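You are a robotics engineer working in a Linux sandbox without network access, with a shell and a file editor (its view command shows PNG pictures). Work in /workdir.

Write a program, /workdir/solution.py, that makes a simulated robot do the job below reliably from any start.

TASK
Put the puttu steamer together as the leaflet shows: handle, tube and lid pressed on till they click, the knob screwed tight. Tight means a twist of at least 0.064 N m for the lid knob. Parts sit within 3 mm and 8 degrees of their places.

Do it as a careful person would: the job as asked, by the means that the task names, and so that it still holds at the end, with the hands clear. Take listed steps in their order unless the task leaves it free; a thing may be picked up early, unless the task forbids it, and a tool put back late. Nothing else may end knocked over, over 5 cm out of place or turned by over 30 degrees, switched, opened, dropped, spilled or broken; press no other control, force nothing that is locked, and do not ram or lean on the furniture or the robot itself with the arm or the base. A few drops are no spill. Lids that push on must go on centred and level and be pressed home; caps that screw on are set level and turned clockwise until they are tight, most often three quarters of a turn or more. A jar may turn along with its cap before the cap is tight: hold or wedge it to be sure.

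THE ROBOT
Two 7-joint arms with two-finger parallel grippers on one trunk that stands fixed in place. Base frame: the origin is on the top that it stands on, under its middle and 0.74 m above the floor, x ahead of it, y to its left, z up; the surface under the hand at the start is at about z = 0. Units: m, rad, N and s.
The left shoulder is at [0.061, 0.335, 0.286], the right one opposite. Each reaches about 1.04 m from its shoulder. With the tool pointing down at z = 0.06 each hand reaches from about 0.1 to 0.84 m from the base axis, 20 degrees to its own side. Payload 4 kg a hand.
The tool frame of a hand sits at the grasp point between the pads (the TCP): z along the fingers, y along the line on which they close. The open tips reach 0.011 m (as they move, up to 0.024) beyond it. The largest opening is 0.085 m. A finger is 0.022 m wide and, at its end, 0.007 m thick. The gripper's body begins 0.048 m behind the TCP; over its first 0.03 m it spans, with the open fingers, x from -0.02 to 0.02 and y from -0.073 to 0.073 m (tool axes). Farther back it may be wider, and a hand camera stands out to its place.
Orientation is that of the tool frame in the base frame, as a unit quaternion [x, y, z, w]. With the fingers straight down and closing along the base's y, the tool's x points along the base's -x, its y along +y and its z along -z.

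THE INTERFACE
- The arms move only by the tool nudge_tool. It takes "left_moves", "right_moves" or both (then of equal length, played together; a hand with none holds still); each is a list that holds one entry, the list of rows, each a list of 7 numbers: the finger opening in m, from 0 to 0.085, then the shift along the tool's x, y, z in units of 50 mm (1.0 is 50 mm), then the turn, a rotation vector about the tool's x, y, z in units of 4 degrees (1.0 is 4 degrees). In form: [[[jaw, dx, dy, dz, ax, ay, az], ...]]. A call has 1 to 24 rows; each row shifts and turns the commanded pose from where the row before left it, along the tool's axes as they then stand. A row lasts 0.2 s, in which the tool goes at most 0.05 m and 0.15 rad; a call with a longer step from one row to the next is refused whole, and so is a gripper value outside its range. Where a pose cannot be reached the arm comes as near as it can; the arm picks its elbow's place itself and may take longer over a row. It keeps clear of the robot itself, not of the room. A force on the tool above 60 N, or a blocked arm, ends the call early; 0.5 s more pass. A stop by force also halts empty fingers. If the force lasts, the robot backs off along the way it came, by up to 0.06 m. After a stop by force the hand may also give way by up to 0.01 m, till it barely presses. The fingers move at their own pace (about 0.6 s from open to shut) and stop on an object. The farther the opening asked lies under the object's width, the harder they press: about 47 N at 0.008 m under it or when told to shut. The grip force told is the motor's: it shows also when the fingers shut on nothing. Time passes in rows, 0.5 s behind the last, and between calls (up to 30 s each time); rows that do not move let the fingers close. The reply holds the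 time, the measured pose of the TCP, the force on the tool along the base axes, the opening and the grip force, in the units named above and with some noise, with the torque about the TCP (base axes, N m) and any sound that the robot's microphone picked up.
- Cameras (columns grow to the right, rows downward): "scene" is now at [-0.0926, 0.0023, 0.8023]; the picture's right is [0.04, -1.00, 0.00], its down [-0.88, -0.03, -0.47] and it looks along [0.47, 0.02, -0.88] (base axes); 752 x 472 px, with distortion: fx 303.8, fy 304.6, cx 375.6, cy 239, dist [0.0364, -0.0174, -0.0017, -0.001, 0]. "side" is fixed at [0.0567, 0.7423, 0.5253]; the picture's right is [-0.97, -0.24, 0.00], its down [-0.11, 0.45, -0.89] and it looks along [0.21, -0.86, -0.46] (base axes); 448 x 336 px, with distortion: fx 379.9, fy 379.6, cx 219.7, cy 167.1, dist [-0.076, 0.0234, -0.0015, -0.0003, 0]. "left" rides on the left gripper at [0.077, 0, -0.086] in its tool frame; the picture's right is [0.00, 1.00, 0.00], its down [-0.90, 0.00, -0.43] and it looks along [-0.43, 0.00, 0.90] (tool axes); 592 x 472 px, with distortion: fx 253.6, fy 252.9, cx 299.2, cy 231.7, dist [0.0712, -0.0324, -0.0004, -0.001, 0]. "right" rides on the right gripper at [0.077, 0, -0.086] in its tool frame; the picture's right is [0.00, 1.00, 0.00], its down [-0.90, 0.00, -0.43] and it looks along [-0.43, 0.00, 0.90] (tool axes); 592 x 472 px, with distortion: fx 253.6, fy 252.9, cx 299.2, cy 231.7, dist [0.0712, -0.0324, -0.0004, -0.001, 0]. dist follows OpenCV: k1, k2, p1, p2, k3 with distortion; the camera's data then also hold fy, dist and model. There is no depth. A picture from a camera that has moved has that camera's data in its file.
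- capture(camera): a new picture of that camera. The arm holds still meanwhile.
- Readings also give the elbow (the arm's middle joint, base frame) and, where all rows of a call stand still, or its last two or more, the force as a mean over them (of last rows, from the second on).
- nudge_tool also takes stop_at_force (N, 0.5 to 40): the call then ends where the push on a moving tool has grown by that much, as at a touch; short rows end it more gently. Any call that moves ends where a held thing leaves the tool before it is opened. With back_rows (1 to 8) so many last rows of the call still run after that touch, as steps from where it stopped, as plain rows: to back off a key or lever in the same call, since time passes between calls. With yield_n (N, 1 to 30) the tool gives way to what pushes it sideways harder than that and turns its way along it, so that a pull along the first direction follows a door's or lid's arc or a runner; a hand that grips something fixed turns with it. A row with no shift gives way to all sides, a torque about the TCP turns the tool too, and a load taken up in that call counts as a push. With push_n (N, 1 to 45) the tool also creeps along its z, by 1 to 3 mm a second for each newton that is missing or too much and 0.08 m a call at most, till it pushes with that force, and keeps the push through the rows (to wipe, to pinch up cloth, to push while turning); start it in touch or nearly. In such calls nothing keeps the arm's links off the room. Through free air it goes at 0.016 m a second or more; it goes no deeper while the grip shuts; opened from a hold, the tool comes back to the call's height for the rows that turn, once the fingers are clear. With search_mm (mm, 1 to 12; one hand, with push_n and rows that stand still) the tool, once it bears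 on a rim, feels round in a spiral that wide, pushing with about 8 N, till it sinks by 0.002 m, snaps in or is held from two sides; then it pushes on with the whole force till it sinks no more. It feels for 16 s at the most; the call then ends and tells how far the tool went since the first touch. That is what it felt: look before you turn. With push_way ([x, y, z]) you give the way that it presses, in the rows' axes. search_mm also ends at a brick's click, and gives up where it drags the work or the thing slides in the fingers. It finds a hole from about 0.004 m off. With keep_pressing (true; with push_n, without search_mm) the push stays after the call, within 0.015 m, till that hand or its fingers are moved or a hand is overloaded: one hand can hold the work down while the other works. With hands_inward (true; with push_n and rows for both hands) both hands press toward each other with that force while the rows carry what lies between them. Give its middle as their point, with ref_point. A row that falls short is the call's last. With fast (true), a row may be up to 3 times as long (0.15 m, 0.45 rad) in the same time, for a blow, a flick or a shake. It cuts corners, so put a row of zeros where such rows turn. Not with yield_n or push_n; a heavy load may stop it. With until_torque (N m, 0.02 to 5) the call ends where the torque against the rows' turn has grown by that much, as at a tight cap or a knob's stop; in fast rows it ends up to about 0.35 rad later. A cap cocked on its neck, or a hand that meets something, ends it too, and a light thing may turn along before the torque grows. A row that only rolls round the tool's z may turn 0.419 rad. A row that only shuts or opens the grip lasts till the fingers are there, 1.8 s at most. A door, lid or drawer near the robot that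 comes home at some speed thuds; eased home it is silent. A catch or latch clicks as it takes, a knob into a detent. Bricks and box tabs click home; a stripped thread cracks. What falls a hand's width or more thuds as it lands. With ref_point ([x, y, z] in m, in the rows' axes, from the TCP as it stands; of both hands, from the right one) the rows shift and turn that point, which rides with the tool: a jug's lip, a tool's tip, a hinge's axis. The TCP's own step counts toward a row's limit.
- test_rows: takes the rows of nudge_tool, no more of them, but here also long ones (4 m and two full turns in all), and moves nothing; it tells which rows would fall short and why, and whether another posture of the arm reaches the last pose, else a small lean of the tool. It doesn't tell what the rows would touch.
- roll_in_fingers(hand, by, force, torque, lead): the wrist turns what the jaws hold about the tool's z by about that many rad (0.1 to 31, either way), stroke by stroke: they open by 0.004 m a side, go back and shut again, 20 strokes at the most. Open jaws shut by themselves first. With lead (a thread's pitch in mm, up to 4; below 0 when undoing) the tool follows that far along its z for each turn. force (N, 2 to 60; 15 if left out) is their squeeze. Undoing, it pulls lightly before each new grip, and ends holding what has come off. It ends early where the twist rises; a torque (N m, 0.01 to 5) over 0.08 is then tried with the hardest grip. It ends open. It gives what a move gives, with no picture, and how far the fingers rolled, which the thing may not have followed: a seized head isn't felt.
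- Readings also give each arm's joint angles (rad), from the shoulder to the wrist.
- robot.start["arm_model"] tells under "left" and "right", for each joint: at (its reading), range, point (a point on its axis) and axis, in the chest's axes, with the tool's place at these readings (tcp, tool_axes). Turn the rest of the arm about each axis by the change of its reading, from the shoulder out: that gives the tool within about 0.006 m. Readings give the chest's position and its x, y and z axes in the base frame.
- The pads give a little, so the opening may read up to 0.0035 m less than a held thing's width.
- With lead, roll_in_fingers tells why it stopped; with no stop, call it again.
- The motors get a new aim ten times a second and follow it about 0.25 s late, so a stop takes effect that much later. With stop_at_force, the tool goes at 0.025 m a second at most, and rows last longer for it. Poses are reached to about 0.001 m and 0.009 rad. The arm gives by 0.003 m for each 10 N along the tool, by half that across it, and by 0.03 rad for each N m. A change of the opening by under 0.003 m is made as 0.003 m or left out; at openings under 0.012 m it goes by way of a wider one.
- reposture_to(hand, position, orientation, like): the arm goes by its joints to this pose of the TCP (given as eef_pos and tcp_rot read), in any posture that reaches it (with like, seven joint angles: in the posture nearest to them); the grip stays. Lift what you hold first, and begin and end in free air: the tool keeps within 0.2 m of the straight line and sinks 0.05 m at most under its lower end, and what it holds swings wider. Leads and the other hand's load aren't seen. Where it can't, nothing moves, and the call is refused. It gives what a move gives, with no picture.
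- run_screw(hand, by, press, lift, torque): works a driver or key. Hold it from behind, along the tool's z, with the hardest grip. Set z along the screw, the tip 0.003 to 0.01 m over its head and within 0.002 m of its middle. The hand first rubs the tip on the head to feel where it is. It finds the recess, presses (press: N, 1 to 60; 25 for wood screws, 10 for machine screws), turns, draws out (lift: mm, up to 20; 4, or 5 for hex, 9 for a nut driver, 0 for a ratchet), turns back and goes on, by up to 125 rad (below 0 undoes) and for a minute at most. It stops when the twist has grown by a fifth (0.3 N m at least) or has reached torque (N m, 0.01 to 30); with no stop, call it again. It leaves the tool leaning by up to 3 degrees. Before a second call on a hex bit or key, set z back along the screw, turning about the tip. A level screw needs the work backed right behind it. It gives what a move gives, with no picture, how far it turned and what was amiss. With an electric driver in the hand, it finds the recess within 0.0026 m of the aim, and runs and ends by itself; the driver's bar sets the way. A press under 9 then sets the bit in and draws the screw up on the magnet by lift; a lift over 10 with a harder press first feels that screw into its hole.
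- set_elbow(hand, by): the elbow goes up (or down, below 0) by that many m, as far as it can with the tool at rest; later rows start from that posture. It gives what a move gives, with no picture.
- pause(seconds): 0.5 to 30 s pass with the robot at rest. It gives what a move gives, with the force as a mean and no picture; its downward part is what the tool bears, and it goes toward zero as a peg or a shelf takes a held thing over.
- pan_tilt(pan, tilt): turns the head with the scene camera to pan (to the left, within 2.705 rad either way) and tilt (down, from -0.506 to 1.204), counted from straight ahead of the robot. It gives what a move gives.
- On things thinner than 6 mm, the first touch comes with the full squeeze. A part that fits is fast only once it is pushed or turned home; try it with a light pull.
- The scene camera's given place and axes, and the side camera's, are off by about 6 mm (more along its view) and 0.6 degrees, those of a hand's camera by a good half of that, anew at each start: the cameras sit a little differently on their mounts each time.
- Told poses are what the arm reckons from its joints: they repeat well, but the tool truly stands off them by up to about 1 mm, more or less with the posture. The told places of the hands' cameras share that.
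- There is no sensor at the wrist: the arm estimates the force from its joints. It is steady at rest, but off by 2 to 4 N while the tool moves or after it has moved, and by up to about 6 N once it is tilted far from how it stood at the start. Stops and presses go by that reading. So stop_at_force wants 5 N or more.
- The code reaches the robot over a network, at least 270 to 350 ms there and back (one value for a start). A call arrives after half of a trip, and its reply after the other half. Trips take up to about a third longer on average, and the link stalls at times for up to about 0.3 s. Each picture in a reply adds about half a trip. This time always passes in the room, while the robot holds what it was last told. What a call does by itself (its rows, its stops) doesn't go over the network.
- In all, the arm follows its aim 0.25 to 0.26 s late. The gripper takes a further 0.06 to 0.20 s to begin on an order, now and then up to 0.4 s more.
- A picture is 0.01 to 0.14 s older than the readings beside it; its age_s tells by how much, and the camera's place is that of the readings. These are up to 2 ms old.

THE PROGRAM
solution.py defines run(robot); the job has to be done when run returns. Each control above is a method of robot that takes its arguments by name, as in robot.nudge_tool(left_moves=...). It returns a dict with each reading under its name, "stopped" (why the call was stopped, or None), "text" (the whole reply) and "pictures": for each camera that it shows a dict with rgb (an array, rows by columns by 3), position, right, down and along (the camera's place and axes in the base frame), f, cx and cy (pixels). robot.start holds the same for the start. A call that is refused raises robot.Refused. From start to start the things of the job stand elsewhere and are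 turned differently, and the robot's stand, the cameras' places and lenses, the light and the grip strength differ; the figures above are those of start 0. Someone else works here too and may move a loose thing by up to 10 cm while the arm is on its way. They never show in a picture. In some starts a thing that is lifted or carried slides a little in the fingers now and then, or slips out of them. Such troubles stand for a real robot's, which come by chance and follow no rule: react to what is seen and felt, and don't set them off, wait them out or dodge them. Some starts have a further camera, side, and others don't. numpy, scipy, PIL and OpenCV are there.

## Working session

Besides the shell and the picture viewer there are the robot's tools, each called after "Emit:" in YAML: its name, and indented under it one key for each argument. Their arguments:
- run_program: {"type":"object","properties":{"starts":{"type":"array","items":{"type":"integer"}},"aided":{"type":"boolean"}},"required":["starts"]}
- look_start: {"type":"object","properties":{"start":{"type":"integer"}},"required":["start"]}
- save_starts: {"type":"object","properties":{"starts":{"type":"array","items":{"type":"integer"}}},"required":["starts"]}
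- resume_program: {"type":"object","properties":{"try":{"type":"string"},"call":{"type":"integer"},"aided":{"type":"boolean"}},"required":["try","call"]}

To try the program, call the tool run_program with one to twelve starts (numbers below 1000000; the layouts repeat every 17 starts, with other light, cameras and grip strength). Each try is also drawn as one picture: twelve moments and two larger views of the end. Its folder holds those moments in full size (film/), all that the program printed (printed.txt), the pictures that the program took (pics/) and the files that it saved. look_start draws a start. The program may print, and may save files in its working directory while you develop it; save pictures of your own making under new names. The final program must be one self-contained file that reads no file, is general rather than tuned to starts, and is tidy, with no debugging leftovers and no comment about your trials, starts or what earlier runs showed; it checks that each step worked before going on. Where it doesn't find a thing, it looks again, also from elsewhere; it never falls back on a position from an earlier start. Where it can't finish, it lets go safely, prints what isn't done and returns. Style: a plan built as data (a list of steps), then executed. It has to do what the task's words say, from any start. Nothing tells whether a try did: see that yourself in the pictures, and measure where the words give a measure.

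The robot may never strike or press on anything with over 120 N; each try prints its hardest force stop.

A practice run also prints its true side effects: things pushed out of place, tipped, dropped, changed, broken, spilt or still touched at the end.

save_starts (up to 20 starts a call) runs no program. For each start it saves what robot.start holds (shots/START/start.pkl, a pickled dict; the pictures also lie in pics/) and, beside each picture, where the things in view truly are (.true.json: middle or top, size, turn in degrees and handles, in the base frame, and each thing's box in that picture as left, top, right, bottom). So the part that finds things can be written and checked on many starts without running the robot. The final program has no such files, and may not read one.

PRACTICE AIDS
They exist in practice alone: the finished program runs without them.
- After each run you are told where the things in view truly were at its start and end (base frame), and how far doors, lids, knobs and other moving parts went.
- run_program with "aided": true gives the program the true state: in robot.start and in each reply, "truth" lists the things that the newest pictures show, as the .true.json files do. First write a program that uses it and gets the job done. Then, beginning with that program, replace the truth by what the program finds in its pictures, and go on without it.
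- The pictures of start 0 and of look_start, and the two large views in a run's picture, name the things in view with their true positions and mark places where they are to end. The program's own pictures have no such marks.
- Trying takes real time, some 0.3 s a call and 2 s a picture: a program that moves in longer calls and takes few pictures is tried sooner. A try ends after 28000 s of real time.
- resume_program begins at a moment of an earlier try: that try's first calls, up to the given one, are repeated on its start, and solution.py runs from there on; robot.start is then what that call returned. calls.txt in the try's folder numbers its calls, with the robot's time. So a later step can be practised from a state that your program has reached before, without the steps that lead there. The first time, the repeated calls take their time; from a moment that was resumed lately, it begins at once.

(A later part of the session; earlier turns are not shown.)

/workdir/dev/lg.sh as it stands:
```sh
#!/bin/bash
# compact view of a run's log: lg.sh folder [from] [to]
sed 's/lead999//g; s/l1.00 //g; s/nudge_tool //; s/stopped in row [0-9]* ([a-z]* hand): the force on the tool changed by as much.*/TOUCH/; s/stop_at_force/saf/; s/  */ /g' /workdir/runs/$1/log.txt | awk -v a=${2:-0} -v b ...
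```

```bash
cd /workdir && W=190 dev/lg.sh 034_start50 | awk '/===== set the knob/{f=1} f' | grep -v "push_n\|meas.*-> \(lid\|disc\|handle\)" | head -90
```

```text
453 851 ===== set the knob on its stud cpu137
453 851 locate knob cpu137
459 865 meas #99 knob 1 -> knob s0.48 w0.48 l0.54 ev48 lead6 @[ 229.6 -314.2 0.8] e[ -2.4 1.8 -11.2] tilt 101.3/69.0
464 878 meas #100 knob 2 -> knob s0.47 w0.47 l0.62 ev72 lead97 @[ 231.5 -316.6 13. ] e[-0.5 -0.6 1. ] tilt 68.6/69.0
471 893 confirm #102 knob cpu139
471 893 . knob s0.43 w0.39 ev104 @[ 231.8 -316.8 13.6] e[-0.2 -0.8 1.6] tilt 68.9/69.0 3
473 897 > left {'saf': 9} z 32.5 F [ 0.5 -0.5 1.1] w 46.5 {}
474 899 held left w26.0/26.0 lean90 tilt24 off [0.1 0.4 0.7]
477 903 INJECTED DROP knob [ 231.6 -307.8 110.7]
478 905 > left {} z 133.4 F [ 1.2 -0.8 0.7] w 38.5 {'heard': 'thud'}
479 906 PRINT set the knob on its stud: the knob left the fingers
479 906 recover cpu140
479 906 locate pot cpu140
482 911 meas #103 pot 1 -> pot s0.50 w0.50 l0.37 ev244 lead206 @[215.4 104.9 123.5] e[-0.1 -0.6] yaw+0.9
487 926 meas #104 pot 2 -> pot s0.51 w0.50 ev529 @[215.4 105.4 123.6] e[ 0. -0.3] yaw+0.9
487 926 locate knob cpu150
487 926 inspect knob cpu150
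493 940 examine #105 knob cpu151
493 940 . pot s0.53 w0.51 ev859 @[215.9 105.2 123.7] e[ 0. -0.8] yaw+0.3 2
493 940 . pot s0.53 w0.52 ev843 @[215.8 105.2 123.7] e[-0. -0.8] yaw+0.3 | knob s0.20 w0.12 ev-38 @[240.1 50.8 249.7] e[-54.9 348.8 228.7] tilt 10.6/180.0 2
493 940 . pot s0.53 w0.52 ev822 @[215.8 105.2 123.7] e[-0. -0.8] yaw+0.3 | knob s0.22 w0.21 ev-31 @[237.4 51.3 255.9] e[-57.6 349.3 234.9] tilt 14.9/180.0 2
493 940 . pot s0.53 w0.52 ev818 @[215.8 105.2 123.7] e[-0. -0.8] yaw+0.3 | knob s0.21 w0.18 ev-34 @[237.6 51.4 255.8] e[-57.4 349.4 234.8] tilt 13.5/180.0 2
493 940 = False 
493 940 meas #106 knob 2 -> None
497 950 find #107 knob 1 -> knob s0.39 w0.39 l0.44 ev15 @[ 294.9 -301. 18.2] e[-0.1 -3. -2.8] tilt 88.2/180.0
501 957 meas #108 knob 1 -> knob s0.61 w0.61 l0.62 ev99 lead50 @[ 295.5 -297.9 24. ] e[0.5 0.1 3. ] tilt 175.9/180.0
505 964 meas #109 knob 2 -> knob s0.58 w0.57 ev170 lead76 @[ 294.8 -298.2 21.5] e[-0.2 -0.2 0.5] tilt 177.4/180.0
514 984 confirm #111 knob cpu154
514 984 . knob s0.51 w0.46 ev203 @[ 295. -298.4 20.8] e[ 0. -0.4 -0.2] tilt 179.5/180.0 3
516 988 > left {'saf': 9} z 47.8 F [-1.4 -0.7 2. ] w 38.0 {}
517 990 held left w16.0/15.4 lean180 tilt0 off [ 0. -0.4 -0.8]
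519 993 hand_over left cpu154
528 1010 gauge #112 left cpu155
528 1010 . knob s0.47 w0.46 ev67 @[440.1 -27.1 219.5] e[ 1.1 -1.1 0.5] tilt 93.6/90.0 2
532 1013 gauge #113 left cpu155
532 1013 . knob s0.45 w0.45 ev63 @[440. -27.4 219.6] e[ 1. -1.4 0.6] tilt 93.3/90.0 2
534 1018 > right {'saf': 9} z 218.1 F [-0.4 3. 0.9] w 46.0 {}
535 1019 held right w26.0/26.0 lean0 tilt93 off [ 0. 0.3 -0.1]
545 1038 gauge #114 right cpu155
545 1038 . knob s0.45 w0.41 ev55 @[241.2 50.9 302.5] e[ 0.2 -0.1 1.5] tilt 1.3/3.0 | pot s0.51 w0.51 ev815 @[216.3 105.4 123.8] e[ 0.5 -0.6] yaw+0.3 2
545 1038 engage right cpu155
549 1041 gauge #115 right cpu155
549 1041 . knob s0.47 w0.43 ev58 @[239.1 51. 265.5] e[0.1 0. 0.5] tilt 0.2/3.0 | pot s0.51 w0.49 ev833 @[216.5 105.6 123.9] e[ 0.7 -0.4] yaw+0.3 2
551 1046 > right {'saf': 5} z 281.5 F [1. 0.1 2.2] w 25.5 {'stopped': "TOUCH
554 1048 gauge #116 right cpu155
554 1048 . knob s0.50 w0.47 ev63 @[239.7 51.1 256.9] e[-0.3 0.1 0.9] tilt 1.5/1.0 | pot s0.49 w0.47 ev728 @[216.4 106. 123.9] e[0.7 0.2] yaw+0.4 2
559 1053 inspect knob cpu156
559 1053 examine #117 knob cpu156
559 1053 . pot s0.48 w0.48 ev717 @[216.1 106. 124. ] e[0.6 0.2] yaw+0.5 2
559 1053 . pot s0.50 w0.49 ev730 @[216.1 106. 124. ] e[0.5 0.1] yaw+0.5 | knob s0.24 w0.20 ev-21 @[242.9 50.6 249.7] e[ 2.9 -0.4 -6.3] tilt 12.9/0.0 2
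559 1053 . pot s0.50 w0.49 ev725 @[216.1 106. 124. ] e[0.5 0.2] yaw+0.5 | knob s0.50 w0.48 ev84 @[239.2 51. 256.7] e[-0.8 0. 0.7] tilt 2.1/0.0 2
559 1053 . pot s0.49 w0.49 ev722 @[216.1 106. 124. ] e[0.5 0.2] yaw+0.5 | knob s0.50 w0.47 ev83 @[239.2 51. 256.7] e[-0.8 0. 0.7] tilt 2.2/0.0 2
559 1053 = True [ 0. 0. 245.1]
559 1053 ===== screw the knob tight cpu156
565 1065 confirm #118 pot cpu157
565 1065 . pot s0.33 w0.33 ev103 @[216.3 105.7 134. ] e[ 1. -0.3] yaw+0.7 1
567 1069 > left {'saf': 9} z 123.1 F [-0.5 1.7 1.1] w 80.5 {}
568 1071 held left w51.5/52.0 lean70 tilt70 off [0.4 0.1 0. ]
573 1075 confirm #119 pot cpu157
573 1075 . pot s0.48 w0.48 ev286 @[216. 106.2 134.1] e[0.5 0.4] yaw+0.5 1
578 1090 > right {'saf': 9} z 275.0 F [3.4 0.3 0.4] w 46.5 {}
579 1091 held right w26.0/26.0 lean0 tilt0 off [-0.7 -0.1 0. ]
586 1107 stroke 2.35 False [0.13, 1.62, -0.04, 1.22, -1.11]
598 1135 stroke 2.35 False [0.09, 1.61, -0.02, 1.23, -1.12]
610 1162 stroke 2.35 False [0.07, 1.62, -0.02, 1.22, -1.14]
621 1188 stroke 2.35 False [0.01, 1.61, 0.0, 1.23, -1.15]
633 1216 stroke 2.35 False [-0.03, 1.61, 0.02, 1.23, -1.17]
646 1244 stroke 2.35 False [-0.07, 1.61, 0.03, 1.23, -1.17]
659 1272 stroke 2.35 False [-0.09, 1.6, 0.04, 1.23, -1.18]
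671 1300 stroke 2.35 False [-0.11, 1.6, 0.04, 1.23, -1.19]
684 1327 stroke 0.97 True [-0.39, 1.6, 0.14, 1.24, 0.09]
694 1349 stroke 2.34 False [-0.13, 1.61, 0.05, 1.22, -1.19]
706 1376 stroke 2.35 False [-0.14, 1.61, 0.05, 1.23, -1.2]
718 1401 stroke 0.95 True [-0.42, 1.6, 0.15, 1.24, 0.11]
728 1424 stroke 2.34 False [-0.16, 1.6, 0.06, 1.24, -1.2]
741 1453 stroke 2.35 False [-0.16, 1.61, 0.06, 1.22, -1.21]
754 1477 stroke 0.02 True [-0.65, 1.59, 0.24, 1.26, 0.95]
765 1493 stroke 0.02 True [-0.64, 1.6, 0.24, 1.24, 0.94]
776 1510 stroke 0.04 True [-0.64, 1.61, 0.23, 1.23, 0.94]
780 1516 inspect knob cpu159
788 1529 examine #120 knob cpu159
788 1529 . pot s0.51 w0.49 ev718 @[216. 106.7 124.1] e[ 0.6 -0.2] yaw+0.5 2
788 1529 . pot s0.54 w0.52 ev759 @[216.1 106.7 124.1] e[ 0.6 -0.2] yaw+0.5 | knob s0.60 w0.57 ev130 @[239.6 53. 252. ] e[-0.4 0. 1. ] tilt 0.4/0.0 2
788 1529 . pot s0.53 w0.51 ev754 @[216.1 106.7 124.1] e[ 0.6 -0.2] yaw+0.5 | knob s0.60 w0.57 ev126 @[239.6 53. 252. ] e[-0.4 0. 1. ] tilt 0.7/0.0 2
788 1529 . pot s0.53 w0.52 ev748 @[216.1 106.7 124.1] e[ 0.6 -0.2] yaw+0.5 | knob s0.27 w0.18 ev-15 @[239.5 51.4 257.9] e[-0.5 -1.6 6.9] tilt 3.8/0.0 2
788 1529 = True [ 0. 0. 239.5]
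788 1529 PRINT screw the knob tight: the knob is not tight
788 1529 recover cpu160
788 1529 locate pot cpu160
791 1533 meas #121 pot 1 -> pot s0.55 w0.55 ev443 @[216.1 107.1 131.4] e[0.9 0.1] yaw+0.8
```

```bash
cd /workdir; wc -l src/*.py; ls runs | tail -12
```

```text
   106 src/a_head.py
   205 src/b_solids.py
   102 src/c_parts.py
    80 src/d_kin.py
    83 src/e_hand.py
   101 src/f_room.py
   302 src/g_arm.py
   123 src/h_view.py
   145 src/i_fit.py
   200 src/j_search.py
    85 src/k_look.py
   221 src/l_eyes.py
   193 src/m_hands.py
   340 src/n_job.py
    52 src/o_plan.py
  2338 total
033_start30
033_start32
033_start42
033_start48
034_start35
034_start36
034_start38
034_start39
034_start43
034_start45
034_start50
034_start51
```

```bash
cd /workdir; cat src/n_job.py
```

```text
# ---------------------------------------------------------------- the job's steps

class Job:
    """The steps of putting the steamer together; each checks its own result and raises Trouble otherwise."""

    FORCES = (12, 20, 28, 36, 45)
    PROBES = ((0, 0), (1.2, 0), (-1.2, 0), (0, 1.2), (0, -1.2), (2.4, 0), (-2.4, 0))
    STROKE, THREAD = 2.35, 8 * np.pi
    # Both are far over the 0.064 N m asked for, since the wrist's reading wanders by more than that.
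    FIRM_TWIST, LEAST_TWIST = 0.35, 0.2

    def __init__(self, robot):
        self.room = Room()
        self.rig = Rig(robot, self.room)
        self.eyes = Eyes(self.rig)
        self.hands = Hands(self.rig, self.eyes)
        self.first_views = [self.eyes.view(robot.start["pictures"][hand], hand) for hand in HANDS]
        self.restless, self.calibrated = set(), False
        self.sounds = {}

    holder = property(lambda self: next((arm for arm in self.rig.arms if arm.load), None))

    def clicked(self, name):
        """Whether a part was heard to click home, and not to pop off since."""
        heard = re.findall("snap|click|pop", " ".join(self.sounds.get(name, ())))
        return bool(heard) and heard[-1] != "pop"

    def survey(self):
        """Measure the table and find the large things on it."""
        self.rig.call("pan_tilt", pan=0.0, tilt=1.1)
        views = self.eyes.snap("scene") + self.first_views if self.first_views else self.eyes.glance()
        self.first_views = []
        measure_table(self.room, views[0])
        self.eyes.update(views, ("leaflet", "pot", "tube"))
        self.eyes.find_boards(views)
        if not {"leaflet", "pot"} <= set(self.room.poses):
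            raise Trouble("the pot or the leaflet does not show")
        self.restless = {name for name in self.room.poses if name in ROUND and self.eyes.stirs(name, views[0])}

    def calibrate(self):
        if "pot" not in self.room.poses:
            self.survey()
        views = self.eyes.calibrate()
        self.calibrated = True
        measure_table(self.room, views[0])
        self.eyes.find_boards(views)
        self.eyes.update(views, [name for name in THINGS if name != "pot"])

    def secure(self, name):
        """Stand a part up on the bare table if it rocks or rolls where it lies."""
        if not self.holder:
            if name not in self.restless or name not in self.room.poses:
                return
            self.eyes.spot(name, self.eyes.look(self.room.centre(name), 0.22, (10, 25), name=name))
        target = self.hands.free_spot(name, self.holder.side if self.holder else np.sign(self.room.centre(name)[1]))
        self.hands.set_down(self.holder or self.hands.fetch(name, target, []), target)
        self.restless.remove(name)

    def roomy_turn(self):
        """The least turn of the pot after which its handle will crowd neither the robot nor the other things."""
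        room, angles = self.room, np.arange(-180, 180, 5) * DEG
        taken = np.vstack([self.rig.fixed, *(room.dots(name) for name in room.poses if name not in ("pot", "handle"))])
        taken = taken[taken[:, 2] < 0.2] * (1, 1, 0, 1)
        handles = room.poses["pot"] @ np.array([turn(Z, angle) for angle in angles])
        handles = carried(handles, beads((0.085, 0, 0, 0.012), (0.175, 0, 0, 0.012), 5))
        cramped = 0.045 - apart(handles, taken).min(1)
        behind = 0.17 - handles[:, -1, 0]
        return angles[np.argmin(np.maximum(cramped, 0) / 0.01 + np.maximum(behind, 0) / 0.04 + abs(angles))]

    def make_room(self):
        """Turn the pot on the spot, if its handle would otherwise be in the way."""
        for _ in range(5):
            angle, pot = np.clip(self.roomy_turn(), -50 * DEG, 50 * DEG), self.room.poses["pot"]
            if abs(angle) < 12 * DEG or not self.move_steamer("neck", pot @ turn(Z, angle) @ inverse(pot)):
                return

    def move_steamer(self, hold, onward):
        """Slide the steamer on the table by this motion; tells whether a hand could."""
        if option := self.hold_on(hold, self.rig.arms, onward):
            with self.holding(option):
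                option.arm.move(onward @ option.arm.aimed)
                self.room.poses["pot"] = onward @ self.room.poses["pot"]
            self.eyes.locate("pot")
        return bool(option)

    def roomy_shifts(self, name):
        """The short slides that take the steamer away from a part and into nothing else, the best first."""
        room, shifts = self.room, 0.06 * heading(np.arange(24) * 15 * DEG)
        ways = carried(pose(np.linspace(0, shifts, 4).reshape(-1, 3)), room.dots("pot")[::5])
        clear = np.minimum(room.clearance(ways, ("pot",), -1), apart(ways, self.rig.fixed)).min(1).reshape(4, -1)
        merit = clear[-1] + shifts @ unit(room.poses["pot"][:3, 3] - room.centre(name))
        return [shifts[k] for k in np.argsort(-merit) if clear[:, k].min() > min(clear[0, k], 0.015) - MM]

    def clear_around(self, name):
        """Move what crowds a part most: slide the steamer away, or set another part aside."""
        room = self.room
        gaps = {other: shape.distance(apply(inverse(T), room.dots(name)[:, :3])).min() - 0.03 * (other == "pot")
                for other, shape, T in room.things(but=(name, "board", "leaflet"))}
        for other in sorted((other for other in gaps if gaps[other] < 0.08), key=gaps.get):
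            if other != "pot":
                with contextlib.suppress(Crowded):
                    views = self.eyes.locate(other)
                    self.hands.put_aside(self.hands.fetch(other, self.hands.free_spot(other, 0), views))
                    return
            elif any(self.move_steamer(HOLDS[name], pose(shift)) for shift in self.roomy_shifts(name)[:6]):
                return

    def pick_up(self, name, target, views):
        """Fetch a part; the pot is held if the handle has to come off its tab, where it would jam."""
        on_tab = name == "handle" and length((self.room.poses[name] - self.room.seat(name, 0))[:2, 3]) < 0.015
        try:
            with self.holding(on_tab and self.hold_on("neck", self.rig.arms)):
                return self.hands.fetch(name, target, views)
        except Crowded:
            self.clear_around(name)
            raise

    def put_on(self, name):
        """Fetch a part and slide it onto its seat."""
        room, seat = self.room, SEATS[name]
        if self.holder and self.holder.load.name != name:
            self.hands.put_aside(self.holder)
        views = [] if self.holder or name in room.mounted else self.eyes.locate(name)
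        if name in room.mounted:
            return
        target = Target(room.seat(name, seat.loose + 3 * MM) @ spins(name), seat.entry - seat.loose + 0.04)
        option = self.hands.bring(self.holder or self.pick_up(name, target, views), target)
        arm = option.arm
        arm.claim = arm.sweep(arm.q, option.stages, np.vstack([arm.bulk(), hand_balls(option.grasp.opening)]))
        self.eyes.watch_seat(arm)
        if name in CLICKING:
            self.rig.sounds = self.sounds[name] = []
        try:
            self.slide_on(arm)
        except Trouble:  # a part that has gone on is let go, since it might lift the steamer with it
            if not arm.load or arm.held[2, 3] > seat.entry - 3 * MM:
                raise
        room.mount(name, inverse(room.poses["pot"]) @ arm.held)
        arm.release(option.grasp.opening)
        arm.withdraw()
        if not self.eyes.inspect(name, self.eyes.snap(*HANDS)):
            raise Trouble(f"the {name} did not stay on")

    def over_seat(self, arm, height):
        """The tool's pose that holds its part upright on the line of its seat, at this height."""
        T = self.room.seat(arm.load.name, height)
        if arm.load.name in ROUND:
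            T[:3, :3] = swing(arm.held[:3, 2], Z) @ arm.held[:3, :3]
        return T @ inverse(arm.load.place)

    def engage(self, arm, aside=(0, 0), searching=False):
        """Aim the held part at its seat, or so many mm aside, and lower it a little way on; else lift it and tell."""
        name, seat = arm.load.name, SEATS[arm.load.name]
        engaged = max(seat.entry - 5 * MM, seat.loose)
        passed = (seat.entry + engaged) / 2 + seat.give
        aside = self.room.poses["pot"][:3, :2] @ aside * MM
        if gap(arm.tool, self.over_seat(arm, seat.entry))[1] > 15 * DEG:
            raise Trouble(f"the {name} has turned in the fingers")
        arm.move(self.over_seat(arm, seat.entry + 6 * MM), 0.01)
        self.eyes.gauge(arm, self.eyes.snap(*HANDS))
        arm.place(shifted(self.over_seat(arm, seat.entry + 3 * MM), aside))
        arm.feel(shifted(self.over_seat(arm, engaged), aside), force=5)
        if searching and arm.held[2, 3] > passed:
            arm.push(9, search_mm=3)
            arm.ease()
        with contextlib.suppress(Trouble):
            self.eyes.gauge(arm, self.eyes.snap(*HANDS))
        x, y, z = (inverse(self.room.seat(name, 0)) @ arm.held)[:3, 3]
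        if np.hypot(x, y) < (2 if name == "ring" else 6) * MM and z < passed:
            return True
        arm.move(shifted(arm.aimed, 0.014 * Z))
        if name == "ring" and apply(arm.grasp.tool, fingertip(arm.width) * Z)[2] < 0:
            raise Misheld("the fingertips stand out under the ring")
        return False

    def find_way_on(self, arm):
        """Engage the held part; if it keeps meeting the rim, feel for the way. Tells whether it went on."""
        if arm.load.name == "handle":  # a search would tip the pot
            return any(self.engage(arm, aside) for aside in self.PROBES)
        if any(self.engage(arm) for _ in range(2)):
            return True
        with self.holding(self.hold_on(HOLDS[arm.load.name], [arm.other])):
            return any(self.engage(arm, searching=True) for _ in range(2))

    def slide_on(self, arm):
        """Lower the held part onto its seat; the tube and the lid are pressed on in the same grip."""
        name, seat = arm.load.name, SEATS[arm.load.name]
        if not self.find_way_on(arm):
            raise Trouble(f"the {name} does not go on")
        if arm.held[2, 3] > seat.loose + 8 * MM:
            arm.feel(shifted(arm.aimed, (seat.loose + 3 * MM - arm.held[2, 3]) * Z), 0.003, 8)
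        if seat.entry - 5 * MM > seat.loose:
            arm.feel(shifted(arm.aimed, (seat.loose - arm.held[2, 3] - (name != "handle") * 3 * MM) * Z))
        if name in ("tube", "lid"):
            self.push_till_click(arm, name)

    def push_till_click(self, arm, name):
        """Press down ever harder till the part clicks; last of all a little harder than a push can be asked for."""
        for force in self.FORCES:
            if not self.clicked(name):
                arm.push(force)
        if not self.clicked(name):
            arm.move(shifted(arm.aimed, -2 * MM * Z), 0.5 * MM, still=3)

    def press_home(self, name):
        """Press a part down with the fingertips: the ring till it lies on its ledge, the others till they click."""
        self.put_on(name)
        room, seat, press = self.room, SEATS[name], PRESSES[name]
        if self.clicked(name) and room.mounted[name][2, 3] < seat.home + MM:
            return
        grasp = Grasp(0, pose((press.top + fingertip(press.opening)) * Z, frame(-Z, X)), press.opening, press.opening)
        tools = room.poses["pot"] @ room.mounted[name] @ pose(3 * MM * Z) @ SPINS @ grasp.tool
        with self.working(grasp, tools, "neck" if name == "handle" else None) as arm:
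            above = room.poses["pot"] @ room.mounted[name]
            tool = pose(above[:3, 3] + grasp.tool[:3, 3], frame(-Z, arm.tool[:3, 0]))
            arm.place(shifted(tool, 0.012 * Z))
            if name == "ring":
                arm.feel(shifted(tool, (seat.home - above[2, 3] - 0.012) * Z), 0.002, 28)
            else:
                arm.feel(shifted(tool, -0.006 * Z))
                self.push_till_click(arm, name)
            arm.ease()
            arm.grip(press.opening + 0.01)
        if name in CLICKING and not self.clicked(name):
            if name == "handle":  # it also fits its tab upside down, so it is to be measured and set on anew
                room.loosen(name)
            raise Trouble(f"the {name} has not clicked")
        self.check_home(name)

    def check_home(self, name):
        if not self.eyes.inspect(name) or self.room.mounted[name][2, 3] > SEATS[name].home + MM:
            raise Trouble(f"the {name} is not home")

    def screw_tight(self, name):
        """Turn the knob down its stud, stroke by stroke, till it stalls; the other hand holds the steamer."""
        self.put_on(name)
        room, grasp = self.room, grasps(name)[0]
        tools = room.poses["pot"] @ room.mounted[name] @ SPINS @ grasp.tool
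        with self.working(grasp, tools, "stack", rolling=True) as arm:
            arm.centre_wrist()
            tool = pose(room.seat(name, SEATS[name].home)[:3, 3] + grasp.tool[:3, 3], frame(-Z, arm.tool[:3, 0]))
            tool = tool @ turn(Z, -self.STROKE / 2)
            self.hands.close_on(arm, grasp, tool @ inverse(grasp.tool))
            total = stalls = 0
            while stalls < 3 and total < 1.6 * self.THREAD:
                angle, stopped = self.stroke(arm, tool, self.FIRM_TWIST if total < self.THREAD + 2 else self.LEAST_TWIST)
                total, stalls = total + angle, stalls + 1 if stopped and angle < 0.3 else 0
                arm.release(grasp.opening)
        self.check_home(name)
        if stalls < 3 or not self.clicked("lid"):
            raise Trouble(f"the {name} is not tight")

    def stroke(self, arm, tool, limit):
        """Grip the knob and turn it, pressing so that the lid stays on; the angle, and whether the twist ended it."""
        if arm.jaw:
            arm.place(tool)
            arm.grip(0)
        self.push_till_click(arm, "lid")
        stopped = arm.move(arm.aimed @ turn(Z, self.STROKE), push_n=8, until_torque=limit)
        return gap(tool, arm.tool)[1], stopped

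    @contextlib.contextmanager
    def working(self, grasp, tools, hold, rolling=False):
        """Bring a hand over one of these poses on the steamer, which the other hand may hold meanwhile."""
        work, steady = self.share_out(grasp, tools, hold, rolling)
        with self.holding(steady, pressing=hold == "neck"):
            work.arm.grip(grasp.opening)
            self.hands.go([work])
            try:
                work.arm.move(work.stages[1])
                self.eyes.confirm("pot", self.eyes.snap(work.arm.hand))
                yield work.arm
            finally:
                work.arm.withdraw()

    def share_out(self, grasp, tools, hold, rolling):
        """The best option for the working hand and, if the steamer is to be held, one that suits it for the other."""
        pairs, opened = [], hand_balls(grasp.opening)
        for arm in self.rig.arms:
            for work in arm.options(grasp, tools, pose(0.05 * Z), ("pot",) if rolling else ())[:12:3]:
                arm.claim = arm.sweep(work.q, work.stages, opened)
                if rolling:
                    arm.claim = np.vstack([arm.claim, *carried(tools[::2], opened)])
                steady = hold and self.hold_on(hold, [arm.other])
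                arm.claim = None
                if steady or not hold:
                    pairs.append((work.cost + (steady.cost if hold else 0), work, steady))
        if not pairs:
            raise Trouble("the hands cannot get at the steamer")
        return min(pairs, key=lambda pair: pair[0])[1:]

    def hold_on(self, hold, arms, onward=np.eye(4)):
        """The best option for one of these arms to hold the steamer and make a motion with it, or None."""
        for way in grasps(hold):
            tools = self.room.poses["pot"] @ spins(hold) @ way.tool
            if best := cheapest([option for arm in arms for option in arm.options(way, tools, onward, ("pot",))]):
                return best
        return None

    @contextlib.contextmanager
    def holding(self, option, pressing=False):
        """Hold the steamer meanwhile by this option, if any, and press it onto the table if asked."""
        if not option:
            yield
            return
        arm, grasp = option.arm, option.grasp._replace(tool=inverse(self.room.poses["pot"]) @ option.stages[2])
        arm.grip(grasp.opening)
        self.hands.go([option])
        arm.claim = arm.sweep(arm.q, option.stages, hand_balls(grasp.opening))
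        try:
            arm.move(option.stages[1])
            self.eyes.confirm("pot", self.eyes.snap(arm.hand))
            self.hands.close_on(arm, grasp, self.room.poses["pot"])
            if pressing:
                arm.push(40, keep_pressing=True)
            yield
        finally:
            arm.release(grasp.opening)
            arm.withdraw()

    def recover(self, afresh):
        """Get the hands into free air and see where the steamer now stands; to begin afresh, set a held part down."""
        for arm in self.rig.arms:
            arm.withdraw()
        if afresh:
            self.clear_hands()
        if self.calibrated:
            self.eyes.locate("pot")
            if not (self.holder or self.room.mounted):
                self.make_room()

    def clear_hands(self):
        for arm in self.rig.arms:
            arm.withdraw()
        if arm := self.holder:
            self.hands.put_aside(arm)
        for arm in self.rig.arms:
            arm.park()
```

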